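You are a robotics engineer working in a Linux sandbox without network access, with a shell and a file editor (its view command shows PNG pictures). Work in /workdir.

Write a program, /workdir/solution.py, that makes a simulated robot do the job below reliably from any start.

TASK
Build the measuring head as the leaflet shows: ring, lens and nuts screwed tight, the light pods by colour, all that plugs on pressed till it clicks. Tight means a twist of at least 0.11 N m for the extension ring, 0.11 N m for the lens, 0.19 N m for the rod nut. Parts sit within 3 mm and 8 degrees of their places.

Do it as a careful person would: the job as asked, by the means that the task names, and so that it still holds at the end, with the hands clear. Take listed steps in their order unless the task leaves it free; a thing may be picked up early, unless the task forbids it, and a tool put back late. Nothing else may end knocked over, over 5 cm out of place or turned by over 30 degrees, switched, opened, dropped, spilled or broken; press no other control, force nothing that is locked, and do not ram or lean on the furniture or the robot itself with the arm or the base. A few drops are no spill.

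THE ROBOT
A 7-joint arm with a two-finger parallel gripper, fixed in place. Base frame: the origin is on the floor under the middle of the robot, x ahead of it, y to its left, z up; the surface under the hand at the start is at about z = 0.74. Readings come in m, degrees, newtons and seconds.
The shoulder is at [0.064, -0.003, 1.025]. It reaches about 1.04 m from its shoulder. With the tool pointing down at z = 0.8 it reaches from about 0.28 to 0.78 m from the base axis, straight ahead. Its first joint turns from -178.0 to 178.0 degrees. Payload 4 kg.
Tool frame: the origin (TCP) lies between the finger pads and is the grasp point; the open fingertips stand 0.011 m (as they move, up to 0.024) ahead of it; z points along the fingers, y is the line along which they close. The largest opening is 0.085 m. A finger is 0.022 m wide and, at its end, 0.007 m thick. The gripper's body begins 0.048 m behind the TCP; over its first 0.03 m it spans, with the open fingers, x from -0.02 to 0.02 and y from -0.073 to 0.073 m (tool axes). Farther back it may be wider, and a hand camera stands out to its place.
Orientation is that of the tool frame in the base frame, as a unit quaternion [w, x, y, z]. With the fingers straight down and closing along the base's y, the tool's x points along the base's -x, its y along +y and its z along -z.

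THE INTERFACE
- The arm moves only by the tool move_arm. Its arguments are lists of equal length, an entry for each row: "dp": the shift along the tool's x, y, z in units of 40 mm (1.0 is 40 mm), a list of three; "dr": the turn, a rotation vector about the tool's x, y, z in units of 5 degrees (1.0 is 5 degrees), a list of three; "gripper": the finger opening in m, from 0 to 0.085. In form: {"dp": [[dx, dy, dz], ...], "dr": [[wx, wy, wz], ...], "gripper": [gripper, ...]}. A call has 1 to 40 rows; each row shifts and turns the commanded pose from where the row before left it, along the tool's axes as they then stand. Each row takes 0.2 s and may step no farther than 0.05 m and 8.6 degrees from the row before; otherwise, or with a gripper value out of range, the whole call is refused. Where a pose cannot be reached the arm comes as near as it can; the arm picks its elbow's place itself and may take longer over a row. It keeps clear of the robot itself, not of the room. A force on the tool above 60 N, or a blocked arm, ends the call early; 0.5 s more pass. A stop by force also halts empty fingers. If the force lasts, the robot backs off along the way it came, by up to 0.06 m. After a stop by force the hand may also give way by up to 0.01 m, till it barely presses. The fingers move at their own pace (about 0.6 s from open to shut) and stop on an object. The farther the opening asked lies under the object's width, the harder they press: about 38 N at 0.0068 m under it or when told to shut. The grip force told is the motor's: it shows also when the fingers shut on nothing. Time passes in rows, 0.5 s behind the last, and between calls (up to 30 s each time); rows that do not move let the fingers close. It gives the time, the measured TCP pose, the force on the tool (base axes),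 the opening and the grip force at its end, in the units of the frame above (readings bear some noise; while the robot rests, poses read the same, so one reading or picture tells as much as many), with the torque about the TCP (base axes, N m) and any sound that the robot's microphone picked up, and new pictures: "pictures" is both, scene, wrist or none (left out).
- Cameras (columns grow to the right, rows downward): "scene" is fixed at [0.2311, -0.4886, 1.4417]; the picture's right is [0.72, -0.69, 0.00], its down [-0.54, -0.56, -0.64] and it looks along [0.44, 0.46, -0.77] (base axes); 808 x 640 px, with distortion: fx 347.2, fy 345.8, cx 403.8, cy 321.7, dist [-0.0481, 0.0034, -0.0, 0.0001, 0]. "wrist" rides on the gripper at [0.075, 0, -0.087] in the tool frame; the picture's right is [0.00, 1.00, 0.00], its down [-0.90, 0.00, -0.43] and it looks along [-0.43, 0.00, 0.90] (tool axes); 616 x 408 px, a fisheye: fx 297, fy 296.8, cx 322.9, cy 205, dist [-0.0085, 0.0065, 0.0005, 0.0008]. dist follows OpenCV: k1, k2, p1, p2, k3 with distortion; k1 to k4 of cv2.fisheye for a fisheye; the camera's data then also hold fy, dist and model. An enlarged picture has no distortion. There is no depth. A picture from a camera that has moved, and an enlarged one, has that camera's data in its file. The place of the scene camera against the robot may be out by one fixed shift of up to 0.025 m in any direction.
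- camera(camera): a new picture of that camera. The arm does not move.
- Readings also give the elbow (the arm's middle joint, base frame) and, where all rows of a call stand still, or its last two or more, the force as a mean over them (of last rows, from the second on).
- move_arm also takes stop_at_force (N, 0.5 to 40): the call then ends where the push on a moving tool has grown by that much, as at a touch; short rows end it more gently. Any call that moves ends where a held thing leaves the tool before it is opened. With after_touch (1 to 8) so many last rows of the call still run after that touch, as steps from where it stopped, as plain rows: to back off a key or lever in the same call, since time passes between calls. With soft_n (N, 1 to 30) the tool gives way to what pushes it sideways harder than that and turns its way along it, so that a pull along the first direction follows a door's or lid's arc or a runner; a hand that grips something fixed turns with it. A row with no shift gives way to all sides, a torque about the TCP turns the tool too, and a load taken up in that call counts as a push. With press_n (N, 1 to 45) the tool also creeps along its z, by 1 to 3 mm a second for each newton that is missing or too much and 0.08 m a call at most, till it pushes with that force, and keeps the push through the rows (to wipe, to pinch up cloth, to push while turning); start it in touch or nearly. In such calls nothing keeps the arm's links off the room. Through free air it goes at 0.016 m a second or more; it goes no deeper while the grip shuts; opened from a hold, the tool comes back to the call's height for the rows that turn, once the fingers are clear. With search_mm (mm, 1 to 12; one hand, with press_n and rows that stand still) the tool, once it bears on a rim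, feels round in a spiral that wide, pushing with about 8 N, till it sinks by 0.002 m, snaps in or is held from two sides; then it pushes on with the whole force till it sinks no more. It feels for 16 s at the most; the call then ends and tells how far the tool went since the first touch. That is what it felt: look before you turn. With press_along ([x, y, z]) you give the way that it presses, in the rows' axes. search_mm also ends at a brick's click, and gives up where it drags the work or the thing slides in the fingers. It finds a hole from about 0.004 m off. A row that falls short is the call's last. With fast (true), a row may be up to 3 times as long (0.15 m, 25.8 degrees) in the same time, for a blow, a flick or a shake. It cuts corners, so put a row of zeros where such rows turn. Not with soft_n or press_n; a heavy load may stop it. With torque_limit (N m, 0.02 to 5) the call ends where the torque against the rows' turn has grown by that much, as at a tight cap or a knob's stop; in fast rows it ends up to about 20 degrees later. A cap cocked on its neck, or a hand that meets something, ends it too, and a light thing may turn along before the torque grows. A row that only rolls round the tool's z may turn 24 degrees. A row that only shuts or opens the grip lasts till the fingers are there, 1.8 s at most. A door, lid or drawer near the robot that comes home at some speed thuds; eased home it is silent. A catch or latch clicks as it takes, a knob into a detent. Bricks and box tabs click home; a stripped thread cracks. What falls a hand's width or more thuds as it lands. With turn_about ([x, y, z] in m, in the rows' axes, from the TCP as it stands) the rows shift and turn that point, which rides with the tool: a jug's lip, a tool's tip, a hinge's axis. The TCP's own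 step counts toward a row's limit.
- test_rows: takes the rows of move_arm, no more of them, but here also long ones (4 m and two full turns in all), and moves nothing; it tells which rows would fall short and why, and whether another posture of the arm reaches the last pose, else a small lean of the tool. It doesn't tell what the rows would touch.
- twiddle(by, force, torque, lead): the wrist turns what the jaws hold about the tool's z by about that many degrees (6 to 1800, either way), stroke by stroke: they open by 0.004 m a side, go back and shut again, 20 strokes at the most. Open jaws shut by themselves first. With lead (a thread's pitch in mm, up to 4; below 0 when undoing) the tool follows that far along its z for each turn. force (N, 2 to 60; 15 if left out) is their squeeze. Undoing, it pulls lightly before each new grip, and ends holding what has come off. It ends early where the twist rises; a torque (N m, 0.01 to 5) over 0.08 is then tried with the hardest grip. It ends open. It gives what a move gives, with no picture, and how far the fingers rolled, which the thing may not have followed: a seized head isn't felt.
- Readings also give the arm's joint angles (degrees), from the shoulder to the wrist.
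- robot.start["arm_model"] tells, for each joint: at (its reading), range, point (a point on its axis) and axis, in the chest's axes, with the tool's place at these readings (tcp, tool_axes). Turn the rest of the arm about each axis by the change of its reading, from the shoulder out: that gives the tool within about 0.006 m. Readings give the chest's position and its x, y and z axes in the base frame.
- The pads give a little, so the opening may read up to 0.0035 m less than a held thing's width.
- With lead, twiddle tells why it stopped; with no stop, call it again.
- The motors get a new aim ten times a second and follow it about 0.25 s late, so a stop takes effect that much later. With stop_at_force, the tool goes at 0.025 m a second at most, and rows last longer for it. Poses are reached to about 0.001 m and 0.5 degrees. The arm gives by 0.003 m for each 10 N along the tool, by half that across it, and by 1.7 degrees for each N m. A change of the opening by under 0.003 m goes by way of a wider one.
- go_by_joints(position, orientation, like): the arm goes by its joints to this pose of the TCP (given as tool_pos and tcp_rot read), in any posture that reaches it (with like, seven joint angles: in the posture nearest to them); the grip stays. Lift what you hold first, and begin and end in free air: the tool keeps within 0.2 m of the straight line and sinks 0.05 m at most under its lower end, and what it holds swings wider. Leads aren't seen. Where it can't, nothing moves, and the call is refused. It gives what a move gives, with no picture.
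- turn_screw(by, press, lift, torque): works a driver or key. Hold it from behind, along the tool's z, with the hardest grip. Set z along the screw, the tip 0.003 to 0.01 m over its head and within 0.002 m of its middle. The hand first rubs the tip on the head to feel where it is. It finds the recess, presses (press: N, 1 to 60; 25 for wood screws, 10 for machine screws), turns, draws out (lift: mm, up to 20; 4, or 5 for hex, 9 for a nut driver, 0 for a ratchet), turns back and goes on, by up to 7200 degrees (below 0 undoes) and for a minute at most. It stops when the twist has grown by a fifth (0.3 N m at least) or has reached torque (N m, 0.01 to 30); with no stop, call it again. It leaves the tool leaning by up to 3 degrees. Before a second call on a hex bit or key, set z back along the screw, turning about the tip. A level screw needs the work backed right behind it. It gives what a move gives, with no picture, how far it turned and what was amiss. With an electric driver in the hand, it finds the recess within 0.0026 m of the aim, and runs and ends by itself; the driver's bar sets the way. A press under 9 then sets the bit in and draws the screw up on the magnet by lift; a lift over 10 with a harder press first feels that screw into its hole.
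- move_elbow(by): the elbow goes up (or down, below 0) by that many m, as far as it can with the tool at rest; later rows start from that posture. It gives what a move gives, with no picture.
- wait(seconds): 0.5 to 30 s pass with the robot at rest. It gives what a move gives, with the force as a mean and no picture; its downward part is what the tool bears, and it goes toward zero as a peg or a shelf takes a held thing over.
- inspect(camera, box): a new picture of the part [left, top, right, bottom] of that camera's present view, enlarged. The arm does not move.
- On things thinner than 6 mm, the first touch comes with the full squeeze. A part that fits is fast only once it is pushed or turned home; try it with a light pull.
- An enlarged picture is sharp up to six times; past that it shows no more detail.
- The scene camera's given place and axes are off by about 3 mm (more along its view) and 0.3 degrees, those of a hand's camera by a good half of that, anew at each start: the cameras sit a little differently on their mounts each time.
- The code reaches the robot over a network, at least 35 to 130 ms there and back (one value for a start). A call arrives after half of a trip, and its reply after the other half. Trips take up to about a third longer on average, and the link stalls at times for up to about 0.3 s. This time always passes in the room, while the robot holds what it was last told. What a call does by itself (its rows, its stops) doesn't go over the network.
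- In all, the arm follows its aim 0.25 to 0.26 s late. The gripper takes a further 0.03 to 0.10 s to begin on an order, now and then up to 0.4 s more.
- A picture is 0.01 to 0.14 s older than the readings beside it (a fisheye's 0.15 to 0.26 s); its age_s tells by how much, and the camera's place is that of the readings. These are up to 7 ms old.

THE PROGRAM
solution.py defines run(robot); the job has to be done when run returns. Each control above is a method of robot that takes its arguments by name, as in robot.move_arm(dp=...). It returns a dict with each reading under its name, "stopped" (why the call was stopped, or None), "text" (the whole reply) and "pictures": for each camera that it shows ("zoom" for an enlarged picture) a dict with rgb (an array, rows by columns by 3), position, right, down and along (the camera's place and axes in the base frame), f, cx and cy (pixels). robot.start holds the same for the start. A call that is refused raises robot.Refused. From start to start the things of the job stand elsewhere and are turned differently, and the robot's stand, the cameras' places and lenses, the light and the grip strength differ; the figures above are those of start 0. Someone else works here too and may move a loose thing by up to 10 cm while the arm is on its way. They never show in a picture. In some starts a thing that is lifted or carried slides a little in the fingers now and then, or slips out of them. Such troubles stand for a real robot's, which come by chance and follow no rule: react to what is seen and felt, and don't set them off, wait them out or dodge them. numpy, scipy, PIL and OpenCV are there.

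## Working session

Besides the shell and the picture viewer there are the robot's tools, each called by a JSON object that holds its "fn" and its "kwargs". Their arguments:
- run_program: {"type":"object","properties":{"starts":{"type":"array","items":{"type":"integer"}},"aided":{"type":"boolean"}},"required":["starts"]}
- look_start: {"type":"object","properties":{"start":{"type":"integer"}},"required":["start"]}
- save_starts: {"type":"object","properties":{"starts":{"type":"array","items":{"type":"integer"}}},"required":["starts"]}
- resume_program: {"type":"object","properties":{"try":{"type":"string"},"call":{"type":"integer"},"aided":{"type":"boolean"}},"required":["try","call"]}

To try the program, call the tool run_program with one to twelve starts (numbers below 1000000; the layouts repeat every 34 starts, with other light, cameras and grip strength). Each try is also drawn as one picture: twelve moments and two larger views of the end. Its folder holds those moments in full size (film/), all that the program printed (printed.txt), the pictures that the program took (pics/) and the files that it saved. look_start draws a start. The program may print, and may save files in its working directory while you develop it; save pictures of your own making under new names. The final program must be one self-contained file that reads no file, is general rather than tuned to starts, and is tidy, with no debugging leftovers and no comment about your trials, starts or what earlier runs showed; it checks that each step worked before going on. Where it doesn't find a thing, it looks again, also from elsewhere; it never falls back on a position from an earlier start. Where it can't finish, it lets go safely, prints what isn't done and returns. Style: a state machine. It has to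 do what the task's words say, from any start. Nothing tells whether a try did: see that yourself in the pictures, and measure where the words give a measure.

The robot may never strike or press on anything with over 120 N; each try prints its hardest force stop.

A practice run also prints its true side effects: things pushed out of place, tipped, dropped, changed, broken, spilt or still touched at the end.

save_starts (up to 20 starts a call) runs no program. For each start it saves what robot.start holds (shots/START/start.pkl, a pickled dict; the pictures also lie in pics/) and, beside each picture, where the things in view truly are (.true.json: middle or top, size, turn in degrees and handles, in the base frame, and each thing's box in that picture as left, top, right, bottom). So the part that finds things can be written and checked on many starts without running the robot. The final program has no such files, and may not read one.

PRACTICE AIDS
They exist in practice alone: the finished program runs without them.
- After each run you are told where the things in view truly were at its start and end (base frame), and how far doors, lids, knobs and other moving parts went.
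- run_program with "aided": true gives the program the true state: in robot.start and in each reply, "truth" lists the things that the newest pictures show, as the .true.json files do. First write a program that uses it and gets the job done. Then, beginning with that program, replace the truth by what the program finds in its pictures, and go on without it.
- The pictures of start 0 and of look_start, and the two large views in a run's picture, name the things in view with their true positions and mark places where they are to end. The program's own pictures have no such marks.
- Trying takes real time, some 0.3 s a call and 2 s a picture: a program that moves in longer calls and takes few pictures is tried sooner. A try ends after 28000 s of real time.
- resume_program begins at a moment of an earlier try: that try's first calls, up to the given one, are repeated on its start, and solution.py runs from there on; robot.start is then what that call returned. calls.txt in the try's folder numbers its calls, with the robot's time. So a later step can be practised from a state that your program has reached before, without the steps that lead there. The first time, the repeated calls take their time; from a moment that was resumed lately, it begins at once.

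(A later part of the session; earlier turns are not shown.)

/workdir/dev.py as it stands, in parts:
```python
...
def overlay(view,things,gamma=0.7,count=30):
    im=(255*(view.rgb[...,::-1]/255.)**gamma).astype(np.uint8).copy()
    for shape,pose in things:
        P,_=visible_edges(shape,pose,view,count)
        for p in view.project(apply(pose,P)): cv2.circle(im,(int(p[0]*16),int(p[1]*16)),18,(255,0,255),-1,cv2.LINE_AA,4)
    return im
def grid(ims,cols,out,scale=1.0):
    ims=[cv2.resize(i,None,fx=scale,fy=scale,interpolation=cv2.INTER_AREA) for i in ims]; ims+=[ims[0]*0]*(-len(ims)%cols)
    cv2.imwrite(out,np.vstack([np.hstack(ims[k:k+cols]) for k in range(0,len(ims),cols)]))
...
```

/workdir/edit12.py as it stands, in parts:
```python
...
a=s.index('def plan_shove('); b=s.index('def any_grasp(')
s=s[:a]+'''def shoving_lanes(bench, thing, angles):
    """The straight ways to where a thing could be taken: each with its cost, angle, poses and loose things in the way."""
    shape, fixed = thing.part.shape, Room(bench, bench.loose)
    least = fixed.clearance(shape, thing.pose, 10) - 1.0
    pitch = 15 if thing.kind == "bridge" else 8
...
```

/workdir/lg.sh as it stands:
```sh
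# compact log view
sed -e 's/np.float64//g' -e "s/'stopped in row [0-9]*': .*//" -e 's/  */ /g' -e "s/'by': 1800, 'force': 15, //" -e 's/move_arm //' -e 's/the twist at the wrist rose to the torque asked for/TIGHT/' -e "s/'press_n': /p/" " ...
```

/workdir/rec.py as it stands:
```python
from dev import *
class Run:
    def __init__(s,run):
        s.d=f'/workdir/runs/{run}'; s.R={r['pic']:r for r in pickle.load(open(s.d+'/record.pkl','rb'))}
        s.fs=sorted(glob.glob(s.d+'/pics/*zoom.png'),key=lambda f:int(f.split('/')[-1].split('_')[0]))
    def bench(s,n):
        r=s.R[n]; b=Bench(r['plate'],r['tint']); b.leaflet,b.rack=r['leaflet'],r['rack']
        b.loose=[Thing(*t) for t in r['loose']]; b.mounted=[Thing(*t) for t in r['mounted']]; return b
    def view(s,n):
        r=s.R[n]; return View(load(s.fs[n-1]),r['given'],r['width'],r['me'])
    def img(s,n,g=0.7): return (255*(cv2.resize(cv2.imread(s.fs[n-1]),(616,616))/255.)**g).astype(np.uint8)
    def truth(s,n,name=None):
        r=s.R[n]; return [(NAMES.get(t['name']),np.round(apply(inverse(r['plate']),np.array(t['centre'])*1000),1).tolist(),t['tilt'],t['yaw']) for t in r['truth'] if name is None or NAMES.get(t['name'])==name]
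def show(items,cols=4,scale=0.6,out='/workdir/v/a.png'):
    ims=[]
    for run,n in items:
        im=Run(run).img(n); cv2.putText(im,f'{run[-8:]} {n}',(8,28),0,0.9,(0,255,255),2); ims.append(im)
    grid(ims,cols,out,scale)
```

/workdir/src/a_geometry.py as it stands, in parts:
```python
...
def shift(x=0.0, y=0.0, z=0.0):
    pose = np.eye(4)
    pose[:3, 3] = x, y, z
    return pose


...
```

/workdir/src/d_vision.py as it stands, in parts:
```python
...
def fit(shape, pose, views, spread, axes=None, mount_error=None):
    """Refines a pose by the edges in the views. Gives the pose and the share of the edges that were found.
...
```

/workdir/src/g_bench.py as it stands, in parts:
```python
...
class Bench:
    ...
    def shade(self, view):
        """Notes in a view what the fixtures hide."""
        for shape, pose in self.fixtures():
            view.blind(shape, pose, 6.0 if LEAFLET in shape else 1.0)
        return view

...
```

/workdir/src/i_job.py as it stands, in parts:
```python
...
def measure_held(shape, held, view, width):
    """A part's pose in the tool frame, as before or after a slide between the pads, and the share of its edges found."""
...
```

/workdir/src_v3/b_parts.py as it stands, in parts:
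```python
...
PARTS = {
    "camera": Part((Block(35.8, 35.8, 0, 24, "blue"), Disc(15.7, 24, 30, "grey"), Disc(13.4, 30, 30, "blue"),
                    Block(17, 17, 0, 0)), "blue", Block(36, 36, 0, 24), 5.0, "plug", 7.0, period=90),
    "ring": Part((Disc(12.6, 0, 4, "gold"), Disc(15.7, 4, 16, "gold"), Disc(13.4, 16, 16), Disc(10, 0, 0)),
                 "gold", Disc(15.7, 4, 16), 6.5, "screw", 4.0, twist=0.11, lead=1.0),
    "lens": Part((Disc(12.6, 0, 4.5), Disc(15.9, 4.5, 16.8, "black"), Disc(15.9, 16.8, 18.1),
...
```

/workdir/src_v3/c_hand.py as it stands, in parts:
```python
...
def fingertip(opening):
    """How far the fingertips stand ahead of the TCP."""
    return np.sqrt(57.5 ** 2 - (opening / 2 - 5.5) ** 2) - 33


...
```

{"fn": "run_program", "kwargs": {"starts": [141,161,148,154,156,167,151,159,162,147], "aided": true}}

```text
start 141: the program ran to its end; ended at 1387 s after 563 calls; force stops 0; side effects: none; picture: runs/026_start141/film.png
truly, at the start (base frame, m): spacer tube middle [0.323, 0.594, 0.785], turned -80.0 degrees; spacer tube middle [0.331, 0.548, 0.785], turned -80.0 degrees; light bridge middle [0.825, 0.179, 0.748], turned -153.0 degrees; camera middle [0.363, 0.238, 0.755], turned 56.0 degrees; extension ring middle [0.172, 0.406, 0.748], turned -110.0 degrees; lens middle [0.254, 0.451, 0.758], turned -109.0 degrees; filter middle [0.158, 0.584, 0.745], turned 165.0 degrees; line laser middle [0.164, 0.507, 0.761], turned 121.0 degrees; line laser middle [0.371, 0.372, 0.759], turned -145.0 degrees; light driver middle [0.058, 0.487, 0.749], turned 58.0 degrees; rod nut middle [0.663, 0.214, 0.747], turned -105.0 degrees; rod nut middle [0.64, 0.268, 0.747], turned -44.0 degrees; light pod middle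 [0.593, 0.146, 0.747], turned 45.0 degrees; light pod middle [0.45, 0.104, 0.747], turned -38.0 degrees; light pod middle [0.621, -0.043, 0.747], turned -159.0 degrees; light pod middle [0.578, 0.069, 0.747], turned -41.0 degrees
truly, at the end (base frame, m): spacer tube middle [0.399, 0.376, 0.787], turned -95.0 degrees; light bridge middle [0.451, 0.313, 0.83], turned -45.0 degrees; camera middle [0.451, 0.313, 0.767], turned 45.0 degrees; lens middle [0.451, 0.313, 0.809], turned -122.0 degrees; filter middle [0.451, 0.313, 0.827], turned 135.0 degrees; line laser middle [0.382, 0.317, 0.773], turned 91.0 degrees; line laser middle [0.455, 0.243, 0.773], turned 99.0 degrees; light driver middle [0.419, 0.28, 0.761], turned -45.0 degrees; rod nut middle [0.515, 0.26, 0.839], turned -110.0 degrees; rod nut middle [0.399, 0.376, 0.839], turned -50.0 degrees; light pod middle [0.415, 0.324, 0.84], turned 76.0 degrees; light pod middle [0.462, 0.278, 0.84], turned -23.0 degrees; light pod middle [0.486, 0.302, 0.84], turned -149.0 degrees; light pod middle [0.439, 0.348, 0.84], turned -26.0 degrees; peg board middle [0.335, 0.526, 0.749], turned -80.0 degrees; leaflet middle [0.599, 0.611, 0.873], turned -42.0 degrees
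The measuring head is built.

start 161: the program ran to its end; ended at 1266 s after 475 calls; force stops 0; side effects: none; picture: runs/026_start161/film.png
truly, at the start (base frame, m): spacer tube middle [0.292, 0.613, 0.785], turned -17.0 degrees; spacer tube middle [0.336, 0.6, 0.785], turned -17.0 degrees; light bridge middle [0.819, 0.286, 0.748], turned 134.0 degrees; camera middle [0.424, 0.24, 0.755], turned 41.0 degrees; extension ring middle [0.322, 0.442, 0.748], turned -20.0 degrees; lens middle [0.21, 0.626, 0.758], turned 176.0 degrees; filter middle [0.245, 0.674, 0.745], turned 55.0 degrees; line laser middle [0.293, 0.739, 0.761], turned -126.0 degrees; line laser middle [0.367, 0.365, 0.761], turned 86.0 degrees; light driver middle [0.208, 0.432, 0.749], turned -137.0 degrees; rod nut middle [0.696, 0.284, 0.747], turned -168.0 degrees; rod nut middle [0.765, 0.197, 0.747], turned -169.0 degrees; light pod middle [0.557, 0.095, 0.747], turned -161.0 degrees; light pod middle [0.605, 0.257, 0.747], turned -120.0 degrees; light pod middle [0.742, 0.109, 0.747], turned 76.0 degrees; light pod middle [0.594, 0.118, 0.747], turned 3.0 degrees
truly, at the end (base frame, m): spacer tube middle [0.469, 0.447, 0.787], turned -45.0 degrees; light bridge middle [0.522, 0.383, 0.83], turned -45.0 degrees; camera middle [0.522, 0.383, 0.767], turned 45.0 degrees; lens middle [0.522, 0.383, 0.809], turned 144.0 degrees; filter middle [0.522, 0.383, 0.827], turned 25.0 degrees; line laser middle [0.526, 0.314, 0.773], turned -131.0 degrees; line laser middle [0.453, 0.387, 0.773], turned 85.0 degrees; light driver middle [0.489, 0.351, 0.761], turned 135.0 degrees; rod nut middle [0.47, 0.447, 0.839], turned -170.0 degrees; rod nut middle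 [0.585, 0.331, 0.839], turned -174.0 degrees; light pod middle [0.486, 0.395, 0.84], turned -125.0 degrees; light pod middle [0.533, 0.348, 0.84], turned 179.0 degrees; light pod middle [0.557, 0.372, 0.84], turned 120.0 degrees; light pod middle [0.511, 0.419, 0.84], turned 17.0 degrees; peg board middle [0.358, 0.593, 0.749], turned -17.0 degrees; leaflet middle [0.706, 0.658, 0.873], turned -50.0 degrees
The measuring head is built.

start 148: the program ran to its end; ended at 1093 s after 393 calls; force stops 0; side effects: none; picture: runs/026_start148/film.png
truly, at the start (base frame, m): spacer tube middle [0.37, 0.629, 0.785], turned -44.0 degrees; spacer tube middle [0.402, 0.596, 0.785], turned -44.0 degrees; light bridge middle [0.808, 0.149, 0.748], turned 112.0 degrees; camera middle [0.627, 0.371, 0.755], turned -165.0 degrees; extension ring middle [0.288, 0.368, 0.748], turned 167.0 degrees; lens middle [0.189, 0.486, 0.758], turned 157.0 degrees; filter middle [0.37, 0.408, 0.745], turned -139.0 degrees; line laser middle [0.44, 0.397, 0.761], turned 63.0 degrees; line laser middle [0.66, 0.299, 0.761], turned 52.0 degrees; light driver middle [0.469, 0.455, 0.749], turned 140.0 degrees; rod nut middle [0.603, 0.068, 0.747], turned 137.0 degrees; rod nut middle [0.691, -0.029, 0.747], turned -120.0 degrees; light pod middle [0.714, -0.082, 0.747], turned 12.0 degrees; light pod middle [0.476, 0.137, 0.747], turned -146.0 degrees; light pod middle [0.805, -0.088, 0.747], turned -60.0 degrees; light pod middle [0.539, 0.034, 0.747], turned 69.0 degrees
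truly, at the end (base frame, m): spacer tube middle [0.505, 0.341, 0.787], turned -74.0 degrees; light bridge middle [0.557, 0.276, 0.83], turned -45.0 degrees; camera middle [0.557, 0.277, 0.767], turned -135.0 degrees; lens middle [0.557, 0.277, 0.809], turned 113.0 degrees; filter middle [0.557, 0.277, 0.827], turned -168.0 degrees; line laser middle [0.488, 0.281, 0.773], turned 45.0 degrees; line laser middle [0.561, 0.208, 0.773], turned 67.0 degrees; light driver middle [0.525, 0.245, 0.761], turned 136.0 degrees; rod nut middle [0.505, 0.341, 0.839], turned 141.0 degrees; rod nut middle [0.621, 0.225, 0.839], turned -132.0 degrees; light pod middle [0.522, 0.288, 0.84], turned 42.0 degrees; light pod middle [0.569, 0.241, 0.84], turned -131.0 degrees; light pod middle [0.593, 0.265, 0.84], turned -60.0 degrees; light pod middle [0.546, 0.312, 0.84], turned 99.0 degrees; leaflet middle [0.677, 0.557, 0.873], turned -40.0 degrees; peg board middle [0.419, 0.58, 0.749], turned -44.0 degrees
The measuring head is built.

start 154: the program ran to its end; ended at 1071 s after 364 calls; force stops 0; side effects: none; picture: runs/026_start154/film.png
truly, at the start (base frame, m): spacer tube middle [0.554, 0.15, 0.785], turned -82.0 degrees; spacer tube middle [0.56, 0.105, 0.785], turned -82.0 degrees; light bridge middle [0.613, -0.542, 0.748], turned -31.0 degrees; camera middle [0.655, 0.063, 0.755], turned 106.0 degrees; extension ring middle [0.383, -0.089, 0.748], turned -38.0 degrees; lens middle [0.413, 0.02, 0.758], turned -178.0 degrees; filter middle [0.374, 0.221, 0.745], turned -14.0 degrees; line laser middle [0.485, -0.221, 0.773], turned -142.0 degrees; line laser middle [0.329, -0.128, 0.761], turned -153.0 degrees; light driver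 middle [0.588, -0.094, 0.749], turned -21.0 degrees; rod nut middle [0.564, -0.304, 0.747], turned -149.0 degrees; rod nut middle [0.538, -0.429, 0.747], turned -157.0 degrees; light pod middle [0.445, -0.424, 0.747], turned -82.0 degrees; light pod middle [0.354, -0.174, 0.747], turned -91.0 degrees; light pod middle [0.383, -0.531, 0.747], turned 50.0 degrees; light pod middle [0.287, -0.362, 0.747], turned -104.0 degrees
truly, at the end (base frame, m): spacer tube middle [0.497, -0.28, 0.787], turned -127.0 degrees; spacer tube middle [0.498, -0.116, 0.787], turned -113.0 degrees; light bridge middle [0.49, -0.198, 0.83], turned -90.0 degrees; camera middle [0.49, -0.198, 0.767], turned 90.0 degrees; extension ring middle [0.49, -0.198, 0.786], turned -51.0 degrees; lens middle [0.49, -0.198, 0.809], turned 154.0 degrees; filter middle [0.49, -0.198, 0.827], turned -75.0 degrees; line laser middle [0.444, -0.25, 0.773], turned -111.0 degrees; line laser middle [0.444, -0.146, 0.773], turned -138.0 degrees; light driver middle [0.444, -0.198, 0.761], turned -90.0 degrees; rod nut middle [0.498, -0.116, 0.839], turned -162.0 degrees; rod nut middle [0.498, -0.28, 0.839], turned -168.0 degrees; light pod middle [0.473, -0.165, 0.84], turned -52.0 degrees; light pod middle [0.473, -0.231, 0.84], turned -90.0 degrees; light pod middle [0.507, -0.231, 0.84], turned 65.0 degrees; light pod middle [0.507, -0.165, 0.84], turned -59.0 degrees
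The measuring head is built.

start 156: the program ran to its end; ended at 628 s after 320 calls; force stops 0; side effects: head nut0 is still touched; picture: runs/026_start156/film.png
truly, at the start (base frame, m): spacer tube middle [0.271, 0.559, 0.785], turned -44.0 degrees; spacer tube middle [0.304, 0.527, 0.785], turned -44.0 degrees; light bridge middle [0.838, 0.145, 0.748], turned 142.0 degrees; camera middle [0.582, 0.636, 0.755], turned 82.0 degrees; extension ring middle [0.213, 0.404, 0.748], turned -123.0 degrees; lens middle [0.216, 0.486, 0.758], turned 128.0 degrees; filter middle [0.377, 0.27, 0.745], turned -155.0 degrees; line laser middle [0.602, 0.361, 0.761], turned 30.0 degrees; line laser middle [0.596, 0.247, 0.773], turned 173.0 degrees; light driver middle [0.52, 0.396, 0.749], turned 2.0 degrees; rod nut middle [0.679, 0.24, 0.747], turned -63.0 degrees; rod nut middle [0.759, 0.062, 0.747], turned -36.0 degrees; light pod middle [0.7, -0.013, 0.747], turned -13.0 degrees; light pod middle [0.492, 0.198, 0.747], turned 136.0 degrees; light pod middle [0.678, -0.046, 0.747], turned -140.0 degrees; light pod middle [0.554, 0.032, 0.747], turned -31.0 degrees
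truly, at the end (base frame, m): spacer tube middle [0.621, 0.225, 0.787], turned -104.0 degrees; spacer tube middle [0.505, 0.34, 0.787], turned -74.0 degrees; light bridge middle [0.557, 0.277, 0.83], turned -45.0 degrees; camera middle [0.557, 0.277, 0.767], turned 135.0 degrees; extension ring middle [0.557, 0.277, 0.786], turned -168.0 degrees; lens middle [0.557, 0.277, 0.809], turned 85.0 degrees; filter middle [0.557, 0.277, 0.827], turned -169.0 degrees; line laser middle [0.488, 0.281, 0.773], turned 30.0 degrees; line laser middle [0.561, 0.208, 0.773], turned -107.0 degrees; light driver middle [0.525, 0.245, 0.761], turned -45.0 degrees; rod nut middle [0.505, 0.337, 0.871], turned -46.0 degrees; rod nut middle [0.759, 0.062, 0.747], turned -36.0 degrees; light pod middle [0.7, -0.013, 0.747], turned -13.0 degrees; light pod middle [0.492, 0.198, 0.747], turned 136.0 degrees; light pod middle [0.678, -0.046, 0.747], turned -140.0 degrees; light pod middle [0.554, 0.032, 0.747], turned -31.0 degrees
CRASH

start 167: the program ran to its end; ended at 1136 s after 448 calls; force stops 0; side effects: none; picture: runs/026_start167/film.png
truly, at the start (base frame, m): spacer tube middle [0.543, 0.196, 0.785], turned -102.0 degrees; spacer tube middle [0.534, 0.151, 0.785], turned -102.0 degrees; light bridge middle [0.746, -0.491, 0.748], turned 143.0 degrees; camera middle [0.393, -0.246, 0.755], turned 90.0 degrees; extension ring middle [0.353, 0.129, 0.748], turned -144.0 degrees; lens middle [0.344, 0.247, 0.758], turned -46.0 degrees; filter middle [0.327, -0.117, 0.745], turned 58.0 degrees; line laser middle [0.469, -0.134, 0.773], turned 52.0 degrees; line laser middle [0.494, -0.02, 0.761], turned -38.0 degrees; light driver middle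 [0.416, 0.008, 0.749], turned 32.0 degrees; rod nut middle [0.423, -0.368, 0.747], turned -33.0 degrees; rod nut middle [0.522, -0.537, 0.747], turned -126.0 degrees; light pod middle [0.365, -0.446, 0.747], turned 50.0 degrees; light pod middle [0.41, -0.417, 0.747], turned 149.0 degrees; light pod middle [0.436, -0.496, 0.747], turned 114.0 degrees; light pod middle [0.34, -0.376, 0.747], turned -65.0 degrees
truly, at the end (base frame, m): spacer tube middle [0.498, -0.28, 0.787], turned -146.0 degrees; spacer tube middle [0.498, -0.116, 0.787], turned -132.0 degrees; light bridge middle [0.49, -0.198, 0.83], turned -90.0 degrees; camera middle [0.49, -0.198, 0.767], turned 90.0 degrees; extension ring middle [0.49, -0.198, 0.786], turned 157.0 degrees; lens middle [0.49, -0.198, 0.809], turned -119.0 degrees; filter middle [0.49, -0.198, 0.827], turned 63.0 degrees; line laser middle [0.444, -0.25, 0.773], turned 48.0 degrees; line laser middle [0.444, -0.146, 0.773], turned -53.0 degrees; light driver middle [0.444, -0.198, 0.761], turned 90.0 degrees; rod nut middle [0.498, -0.116, 0.839], turned -28.0 degrees; rod nut middle [0.498, -0.28, 0.839], turned -126.0 degrees; light pod middle [0.473, -0.165, 0.84], turned 95.0 degrees; light pod middle [0.473, -0.231, 0.84], turned 163.0 degrees; light pod middle [0.507, -0.231, 0.84], turned 128.0 degrees; light pod middle [0.507, -0.165, 0.84], turned -21.0 degrees
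The measuring head is built.

start 151: the program ran to its end; ended at 1325 s after 509 calls; force stops 0; side effects: none; picture: runs/026_start151/film.png
truly, at the start (base frame, m): spacer tube middle [0.465, 0.678, 0.785], turned -46.0 degrees; spacer tube middle [0.498, 0.645, 0.785], turned -46.0 degrees; light bridge middle [0.736, 0.346, 0.748], turned -77.0 degrees; camera middle [0.451, 0.517, 0.755], turned -85.0 degrees; extension ring middle [0.229, 0.509, 0.748], turned -26.0 degrees; lens middle [0.13, 0.545, 0.758], turned 71.0 degrees; filter middle [0.371, 0.286, 0.745], turned 66.0 degrees; line laser middle [0.344, 0.638, 0.761], turned -107.0 degrees; line laser middle [0.397, 0.364, 0.761], turned 75.0 degrees; light driver middle [0.422, 0.318, 0.749], turned 139.0 degrees; rod nut middle [0.629, 0.257, 0.747], turned -24.0 degrees; rod nut middle [0.705, 0.125, 0.747], turned 162.0 degrees; light pod middle [0.562, 0.159, 0.747], turned -129.0 degrees; light pod middle [0.413, 0.234, 0.747], turned 4.0 degrees; light pod middle [0.615, 0.066, 0.747], turned -137.0 degrees; light pod middle [0.546, 0.088, 0.747], turned 142.0 degrees
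truly, at the end (base frame, m): spacer tube middle [0.469, 0.447, 0.787], turned -61.0 degrees; light bridge middle [0.521, 0.384, 0.83], turned -45.0 degrees; camera middle [0.522, 0.383, 0.767], turned -135.0 degrees; lens middle [0.522, 0.383, 0.809], turned 42.0 degrees; filter middle [0.522, 0.383, 0.827], turned 65.0 degrees; line laser middle [0.526, 0.314, 0.773], turned -137.0 degrees; line laser middle [0.452, 0.388, 0.773], turned 79.0 degrees; light driver middle [0.489, 0.351, 0.761], turned -44.0 degrees; rod nut middle [0.469, 0.447, 0.839], turned 0.0 degrees; rod nut middle [0.585, 0.331, 0.839], turned 151.0 degrees; light pod middle [0.486, 0.395, 0.84], turned -96.0 degrees; light pod middle [0.533, 0.348, 0.84], turned 4.0 degrees; light pod middle [0.557, 0.372, 0.84], turned -107.0 degrees; light pod middle [0.51, 0.419, 0.84], turned 141.0 degrees; peg board middle [0.514, 0.629, 0.749], turned -46.0 degrees; leaflet middle [0.765, 0.602, 0.873], turned -47.0 degrees
The measuring head is built.

start 159: the program ran to its end; ended at 1110 s after 414 calls; force stops 0; side effects: none; picture: runs/026_start159/film.png
truly, at the start (base frame, m): spacer tube middle [0.382, 0.471, 0.785], turned -43.0 degrees; spacer tube middle [0.416, 0.44, 0.785], turned -43.0 degrees; light bridge middle [0.793, 0.205, 0.748], turned 54.0 degrees; camera middle [0.388, 0.198, 0.755], turned 87.0 degrees; extension ring middle [0.314, 0.364, 0.748], turned -132.0 degrees; lens middle [0.134, 0.383, 0.758], turned -86.0 degrees; filter middle [0.542, 0.427, 0.745], turned -27.0 degrees; line laser middle [0.498, 0.27, 0.773], turned 98.0 degrees; line laser middle [0.301, 0.208, 0.761], turned -11.0 degrees; light driver middle [0.616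, 0.351, 0.749], turned -132.0 degrees; rod nut middle [0.635, 0.242, 0.747], turned -152.0 degrees; rod nut middle [0.638, -0.041, 0.747], turned 83.0 degrees; light pod middle [0.654, 0.05, 0.747], turned -173.0 degrees; light pod middle [0.491, 0.12, 0.747], turned -40.0 degrees; light pod middle [0.768, -0.017, 0.747], turned -150.0 degrees; light pod middle [0.572, 0.01, 0.747], turned 49.0 degrees
truly, at the end (base frame, m): spacer tube middle [0.585, 0.19, 0.787], turned -88.0 degrees; spacer tube middle [0.47, 0.306, 0.787], turned -57.0 degrees; light bridge middle [0.522, 0.243, 0.83], turned -45.0 degrees; camera middle [0.522, 0.242, 0.767], turned 135.0 degrees; extension ring middle [0.522, 0.242, 0.786], turned -160.0 degrees; lens middle [0.522, 0.242, 0.809], turned -129.0 degrees; filter middle [0.522, 0.242, 0.827], turned -43.0 degrees; line laser middle [0.526, 0.173, 0.773], turned 143.0 degrees; line laser middle [0.453, 0.246, 0.773], turned -25.0 degrees; light driver middle [0.489, 0.209, 0.761], turned -45.0 degrees; rod nut middle [0.47, 0.305, 0.839], turned 178.0 degrees; rod nut middle [0.585, 0.19, 0.839], turned 78.0 degrees; light pod middle [0.486, 0.254, 0.84], turned -142.0 degrees; light pod middle [0.533, 0.207, 0.84], turned -25.0 degrees; light pod middle [0.557, 0.231, 0.84], turned -119.0 degrees; light pod middle [0.51, 0.278, 0.84], turned 64.0 degrees
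The measuring head is built.

start 162: the program ran to its end; ended at 1271 s after 532 calls; force stops 0; side effects: none; picture: runs/026_start162/film.png
truly, at the start (base frame, m): spacer tube middle [0.334, 0.628, 0.785], turned -57.0 degrees; spacer tube middle [0.36, 0.59, 0.785], turned -57.0 degrees; light bridge middle [0.827, 0.133, 0.748], turned 172.0 degrees; camera middle [0.249, 0.551, 0.755], turned -11.0 degrees; extension ring middle [0.304, 0.425, 0.748], turned 77.0 degrees; lens middle [0.048, 0.564, 0.758], turned -117.0 degrees; filter middle [0.461, 0.608, 0.745], turned 30.0 degrees; line laser middle [0.569, 0.417, 0.761], turned 138.0 degrees; line laser middle [0.498, 0.33, 0.773], turned 103.0 degrees; light driver middle [0.441, 0.279, 0.749], turned 141.0 degrees; rod nut middle [0.668, 0.261, 0.747], turned 62.0 degrees; rod nut middle [0.621, 0.186, 0.747], turned 119.0 degrees; light pod middle [0.627, 0.071, 0.747], turned -120.0 degrees; light pod middle [0.595, 0.271, 0.747], turned -178.0 degrees; light pod middle [0.665, 0.102, 0.747], turned 82.0 degrees; light pod middle [0.524, 0.128, 0.747], turned 0.0 degrees
truly, at the end (base frame, m): spacer tube middle [0.434, 0.411, 0.787], turned -71.0 degrees; light bridge middle [0.487, 0.348, 0.83], turned -45.0 degrees; camera middle [0.486, 0.348, 0.767], turned -45.0 degrees; lens middle [0.486, 0.348, 0.809], turned -160.0 degrees; filter middle [0.486, 0.348, 0.827], turned 8.0 degrees; line laser middle [0.417, 0.352, 0.773], turned 139.0 degrees; line laser middle [0.491, 0.279, 0.773], turned 124.0 degrees; light driver middle [0.454, 0.315, 0.761], turned 135.0 degrees; rod nut middle [0.434, 0.412, 0.839], turned 56.0 degrees; rod nut middle [0.55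, 0.296, 0.839], turned 114.0 degrees; light pod middle [0.451, 0.36, 0.84], turned -92.0 degrees; light pod middle [0.498, 0.313, 0.84], turned -104.0 degrees; light pod middle [0.522, 0.337, 0.84], turned 96.0 degrees; light pod middle [0.475, 0.384, 0.84], turned 15.0 degrees; peg board middle [0.373, 0.571, 0.749], turned -57.0 degrees; leaflet middle [0.724, 0.505, 0.873], turned -53.0 degrees
The measuring head is built.

start 147: the program ran to its end; ended at 1197 s after 470 calls; force stops 0; side effects: none; picture: runs/026_start147/film.png
truly, at the start (base frame, m): spacer tube middle [0.459, 0.593, 0.785], turned -46.0 degrees; spacer tube middle [0.491, 0.56, 0.785], turned -46.0 degrees; light bridge middle [0.939, 0.076, 0.748], turned 180.0 degrees; camera middle [0.373, 0.295, 0.755], turned 39.0 degrees; extension ring middle [0.229, 0.356, 0.748], turned 110.0 degrees; lens middle [0.271, 0.588, 0.758], turned -13.0 degrees; filter middle [0.484, 0.113, 0.745], turned -101.0 degrees; line laser middle [0.295, 0.546, 0.761], turned 35.0 degrees; line laser middle [0.717, 0.292, 0.761], turned 118.0 degrees; light driver middle [0.449, 0.207, 0.749], turned 88.0 degrees; rod nut middle [0.643, 0.355, 0.747], turned 48.0 degrees; rod nut middle [0.811, 0.215, 0.747], turned -43.0 degrees; light pod middle [0.67, 0.045, 0.747], turned 110.0 degrees; light pod middle [0.684, 0.215, 0.747], turned -37.0 degrees; light pod middle [0.793, 0.024, 0.747], turned 10.0 degrees; light pod middle [0.569, 0.071, 0.747], turned 8.0 degrees
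truly, at the end (base frame, m): spacer tube middle [0.621, 0.225, 0.787], turned -91.0 degrees; spacer tube middle [0.505, 0.341, 0.787], turned -60.0 degrees; light bridge middle [0.558, 0.277, 0.83], turned -45.0 degrees; camera middle [0.557, 0.277, 0.767], turned 45.0 degrees; extension ring middle [0.557, 0.277, 0.786], turned 80.0 degrees; lens middle [0.557, 0.277, 0.809], turned -57.0 degrees; filter middle [0.557, 0.277, 0.827], turned -85.0 degrees; line laser middle [0.488, 0.282, 0.773], turned 4.0 degrees; line laser middle [0.561, 0.208, 0.773], turned 138.0 degrees; light driver middle [0.525, 0.245, 0.761], turned 135.0 degrees; rod nut middle [0.505, 0.341, 0.839], turned 22.0 degrees; rod nut middle [0.621, 0.225, 0.839], turned -106.0 degrees; light pod middle [0.522, 0.288, 0.84], turned 140.0 degrees; light pod middle [0.569, 0.242, 0.84], turned -8.0 degrees; light pod middle [0.593, 0.266, 0.84], turned 14.0 degrees; light pod middle [0.547, 0.312, 0.84], turned 23.0 degrees
The measuring head is built.
```

```bash
cd /workdir; for s in 141 161 148 154 156 167 151 159 162 147; do echo "== $s"; sh lg.sh runs/026_start$s/log.txt 250 | grep -E "GRASP.* (stand|lay|pluck) |SHOVE|STOPPED|EXAMINE|PUSH|DROP|DRAW|FORGET|search_mm|'pop|crack|REFUTED|REFUSED" | awk '{printf "%s %s %s %s | ", $1,$3,$4,$5} END {print ""}'; done
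```

```text
== 141
64 GRASP laser lay | 452 GRASP laser stand | 1138 STOPPED in carry | 1144 EXAMINE blue pod | 1162 GRASP blue pod | 1198 GRASP blue pod | 1217 EXAMINE blue pod | 1234 GRASP blue pod | 1264 GRASP blue pod | 1279 STOPPED in carry | 1288 EXAMINE blue pod | 
== 161
202 FORGET pic31 lens | 408 GRASP laser stand | 469 STOPPED in carry | 475 EXAMINE tube e2 | 531 {p10.0, 'search_mm': 3} | 579 GRASP nut stand | 610 SHOVE bridge drag | 880 GRASP nut stand | 1214 STOPPED in carry | 1220 EXAMINE red pod | 
== 148
484 SHOVE bridge drag | 497 FORGET pic74 bridge | 508 SHOVE bridge drag | 1000 GRASP blue pod | 
== 154
63 GRASP laser stand | 
== 156
59 GRASP laser stand | 87 GRASP camera stand | 458 {p23.4, 'search_mm': 3} | 565 SHOVE bridge drag | 
== 167
68 GRASP laser stand | 354 GRASP filter stand | 550 SHOVE bridge drag | 798 GRASP nut stand | 
== 151
114 STOPPED in carry | 121 EXAMINE ring e2 | 141 GRASP ring lay | 179 GRASP ring stand | 473 GRASP driver stand | 563 {p13.68, 'search_mm': 3} | 571 GRASP laser stand | 624 FORGET pic93 tube | 701 SHOVE bridge drag | 775 DRAW_OFF e2  | 
== 159
64 GRASP laser stand | 1014 GRASP blue pod | 
== 162
66 GRASP laser stand | 136 STOPPED in carry | 142 EXAMINE ring e2 | 403 GRASP filter stand | 454 GRASP driver stand | 1182 STOPPED in carry | 1189 EXAMINE red pod | 1214 GRASP red pod | 
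== 147
416 GRASP laser stand | 562 SHOVE bridge drag | 820 GRASP nut stand | 1090 GRASP blue pod | 
```

```bash
cd /workdir; export OMP_NUM_THREADS=1; L() { sh lg.sh runs/026_start$1/log.txt 190 | awk -v a=$2 -v b=$3 '$1>=a && $1<=b' | grep -v "truth pic"; echo; }; L 151 755 800; L 151 548 572; L 156 448 466; L 161 512 545; L 148 484 530; L 161 200 215; L 151 620 640
python -c "
from rec import *
r=Run('026_start156'); v=r.view(93); k,h,w=r.R[93]['held']; b=r.bench(93); b.shade(v); sh=PARTS[k].shape
h2,s=measure_held(sh,h,v,w); print(s, fit(sh,v.tool@h,[v],[0.7,0.3,0.7,0.4,1,0.4],v.tool@shift(z=fingertip(w)-8))[1])
grid([r.img(93),overlay(v,[(sh,v.tool@h)]),overlay(v,[(sh,v.tool@h2)])],3,'v/a.png',0.8)"
```

```text
 758 c369 measure_resting pic116 nut moved [-0.61 0.11] share 0.83 TRUE-EST [ 0.8 0.4 -0.2] tilt 0 yaw -24.0
 766 c375 measure_held pic117 change [-0.11 0.12 0.01] turn [-0.02 0.19 -0. ] share 0.89 TRUE-EST [0.9 0.6 0.9] tilt 0 yaw 21.0
 766 c376 INSERT nut roll-2 tilt0 j[47, 48, -1, 63, 0, 70, -2] e1
 774 c383 measure_held pic119 change [0.29 0.04 0.93] turn [ 0.01 0.71 -0. ] share 0.95 TRUE-EST [ 0.4 0.7 -0.3] tilt 0 yaw 23.0
 774 c383 RECOVER e1
 775 c384 DRAW_OFF e2
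 778 c385 {p3.5} off [ 0.3 0.3 22.8] F [-0.01, 0.01, 0.03] w 25.6 22.6 
 780 c388 measure_held pic120 change [-0.23 0.04 0.26] turn [-0.01 0.02 0. ] share 0.93 TRUE-EST [0.5 0.1 0.1] tilt 0 yaw 23.0
 780 c389 INSERT nut roll-2 tilt1 j[47, 48, -1, 61, 0, 72, -2] e2
 783 c392 measure_held pic122 change [-0.06 -0.02 0.12] turn [-0.01 -0.01 0. ] share 0.96 TRUE-EST [0.2 0.5 0.6] tilt 0 yaw 23.0
 785 c393 {p5.0} off [0.1 0.1 7.8] F [-1.31, -1.23, 3.51] w 25.6 22.7 

 550 c230 measure_held pic76 change [-0.27 0.02 4.75] turn [ 0.67 1.1 -0.01] share 0.92 TRUE-EST [0.2 0.4 0.9] tilt 1 yaw 80.0
 553 c234 measure_held pic78 change [-0.01 0.03 -0.01] turn [ 0.12 -0.02 -0. ] share 0.89 TRUE-EST [0.3 0.8 0.8] tilt 1 yaw 79.0
 553 c235 INSERT laser roll1 tilt2 j[40, 43, -10, 77, 9, 62, -6] e2
 557 c238 measure_held pic80 change [-0.02 0.01 0.04] turn [-0.05 0.05 0. ] share 0.89 TRUE-EST [0.7 1.2 1.4] tilt 1 yaw 80.0
 560 c239 {p5.472} off [0.3 0.4 6.9] F [-0.61, -0.55, 3.23] w 13.7 22.7 
 561 c240 {p9.575999999999999} off [0.7 1.2 6.2] F [-1.93, -0.68, 8.11] w 13.7 23.1 
 563 c241 {p13.68, 'search_mm': 3} off [-0.9 -0.6 -1. ] F [-2.9, -1.74, 7.68] w 13.7 22.9 {'stopped': 'stopped in row 5: it sank and bears again, or is held from two sides; the commanded pos
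 567 c245 measure_seated pic81 off [-0.32 -0.21 0.43] share 0.78 TRUE-EST [-0.6 1. 0.2] tilt 0 yaw 79.0
 571 c247 GRASP laser stand r695 az66 z782 roll-6 tilt0 e1

 453 c194 measure_held pic63 change [-0.12 0.03 0.16] turn [0.01 0.17 0. ] share 0.89 TRUE-EST [0.4 0.6 1.2] tilt 1 yaw 30.0
 455 c195 {p9.36} off [0.2 0.5 7.5] F [-2.06, -1.23, 6.43] w 13.9 38.3 
 456 c196 {p16.38} off [1.3 1.3 6.1] F [-2.63, -2.25, 13.7] w 13.9 38.4 
 458 c197 {p23.4, 'search_mm': 3} off [-1.7 -1. -1.4] F [-3.0, -2.62, 11.25] w 13.9 38.4 {'stopped': 'stopped in row 5: it sank and bears again, or is held from two sides; the commanded pose
 462 c201 measure_seated pic64 off [-0.18 0.17 1.42] share 0.81 TRUE-EST [ 0. -0.2 0.2] tilt 0 yaw 30.0
 465 c203 GRASP laser mount r453 az14 z782 roll1 tilt0 e1

 513 c216 measure_held pic77 change [-0.02 0.02 0.04] turn [-0.05 0.05 0. ] share 0.89 TRUE-EST [ 0.2 -0.6 0.6] tilt 0 yaw -45.0
 516 c217 {} off [ 0.7 0.5 39.2] F [-2.8, -2.0, 0.1] w 16.0 44.6 {'stopped': "stopped in row 4: the force on the tool changed by as much as was asked; the commanded pose now lies on the row'
 518 c218 {p4.0} off [ 0.6 0.4 35.7] F [-4.64, -2.9, 1.36] w 16.0 44.6 
 520 c219 {p7.0} off [ 0.6 0.2 28.2] F [-4.8, -3.05, 1.45] w 16.0 44.8 
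 531 c220 {p10.0, 'search_mm': 3} off [-0.1 -1. -0.2] F [-3.18, -2.15, 5.39] w 16.0 45.1 {'stopped': 'stopped in row 5: it sank and bears again, or is held from two sides; the commanded pose
 535 c224 measure_seated pic78 off [-0.12 -0.17 0.27] share 0.70 TRUE-EST [-0.6 0.1 0. ] tilt 0 yaw -45.0
 538 c226 GRASP tube mount r656 az69 z823 roll6 tilt0 e1
 541 c228 measure_resting pic80 tube moved [ 0.34 -0.12] share 0.93 TRUE-EST [ 0.2 -0.7 0. ] tilt 0 yaw -17.0

 484 c214 SHOVE bridge drag r764 az11 z769 roll0 tilt15 e1
 497 c219 FORGET pic74 bridge 0.02
 497 c219 pic74 new [('bridge', [260.0, 72.0, 0.0], 0, 0.56)] gone [] missing []
 508 c222 SHOVE bridge drag r750 az11 z768 roll15 tilt10 e2
 522 c229 GRASP bridge mount r695 az10 z761 roll-77 tilt0 e3
 526 c231 measure_resting pic78 bridge moved [0.06 0.3 ] share 0.73 TRUE-EST [-0.2 -0.2 0. ] tilt 0 yaw 113.0

 202 c67 FORGET pic31 lens 0.0
 202 c67 pic31 new [('lens', [-484.0, -54.0, 0.0], 0, 0.56)] gone [] missing []
 204 c69 GRASP lens mount r692 az83 z775 roll7 tilt0 e2
 207 c71 measure_resting pic33 lens moved [ 0.22 -0.36] share 0.81 TRUE-EST [ 0.1 -0. -0.5] tilt 0 yaw -172.0

 620 c283 measure_seated pic92 off [-0.05 -0.2 1.39] share 0.81 TRUE-EST [-0.6 0.1 0.2] tilt 0 yaw -137.0
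 624 c285 FORGET pic93 tube 0.22
 624 c285 SEARCH tube e1
 631 c287 pic94 new [('tube', [-201.0, 168.0, 10.0], 0, 0.5)] gone [] missing []
 636 c289 GRASP tube mount r778 az56 z823 roll5 tilt20 e2
 639 c291 measure_resting pic96 tube moved [-0.17 -0.11] share 0.76 TRUE-EST [ 0.3 -0.2 0. ] tilt 0 yaw -46.0

0.6666666666666666 0.23076923076923078
```

View /workdir/v/a.png

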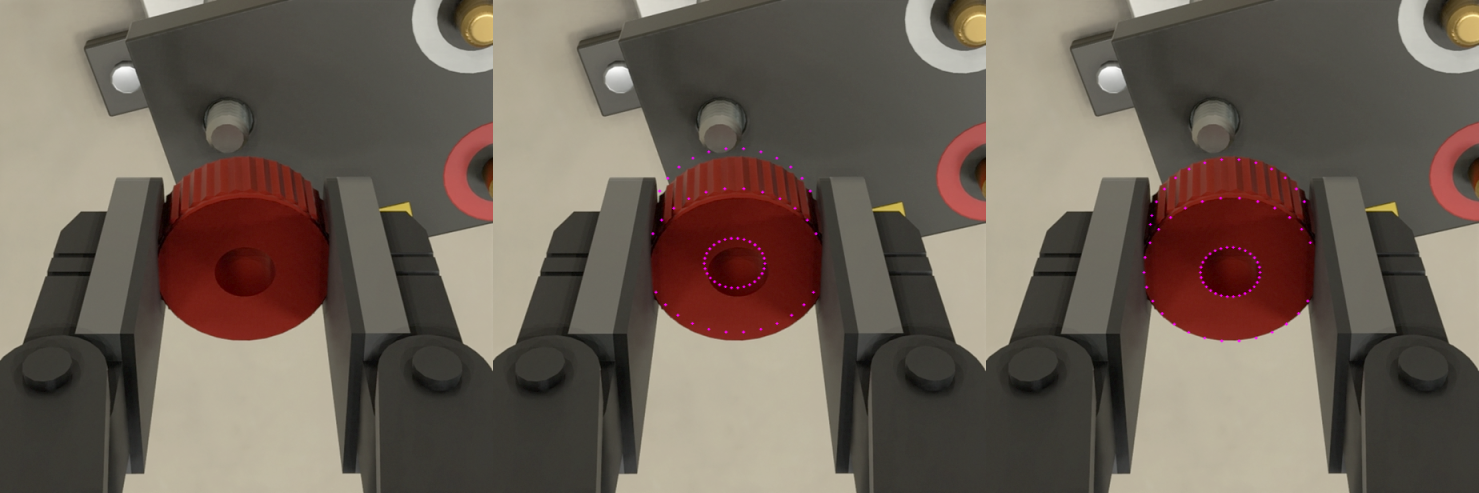

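```bash
cd /workdir; ls; wc -l src/*; cat mk.sh
```

```text
b34.pkl
b35.pkl
b39.pkl
b42.pkl
b45.pkl
b48.pkl
b51.pkl
b55.pkl
b58.pkl
b63.pkl
b65.pkl
br.npy
c1.py
cov.py
d1.py
d2.py
d3.py
dev.py
devdrop.py
devlog.py
dims.pkl
dims.py
edit1.py
edit10.py
edit11.py
edit12.py
edit13.py
edit14.py
edit15.py
edit16.py
edit2.py
edit3.py
edit4.py
edit5.py
edit6.py
edit7.py
edit8.py
edit9.py
fix.pkl
geo.py
lay.py
lg.sh
log.txt
m1.py
mk.sh
mock.py
mount2.npy
mount2.pkl
o1.txt
o2.txt
p1.py
p10.py
p11.py
p12.py
p13.py
p2.py
p3.py
p4.py
p5.py
p6.py
p7.py
p8.py
p9.py
pics
plates.pkl
r1.py
rec.py
runs
sheet.py
shots
solution.py
src
src_v1
src_v2
src_v3
start0
t1.py
t10.py
t11.py
t12.py
t13.py
t14.py
t15.py
t2.py
t3.py
t4.py
t5.py
t6.py
t7.py
t8.py
t9.py
v
x1.py
x2.py
xlib.py
xm.py
   239 src/a_geometry.py
   124 src/b_parts.py
    76 src/c_hand.py
   234 src/d_vision.py
   306 src/e_search.py
   139 src/f_arm.py
   175 src/g_bench.py
   373 src/h_plan.py
   537 src/i_job.py
  2203 total
cat src/[a-i]_*.py "$@" > solution.py
```

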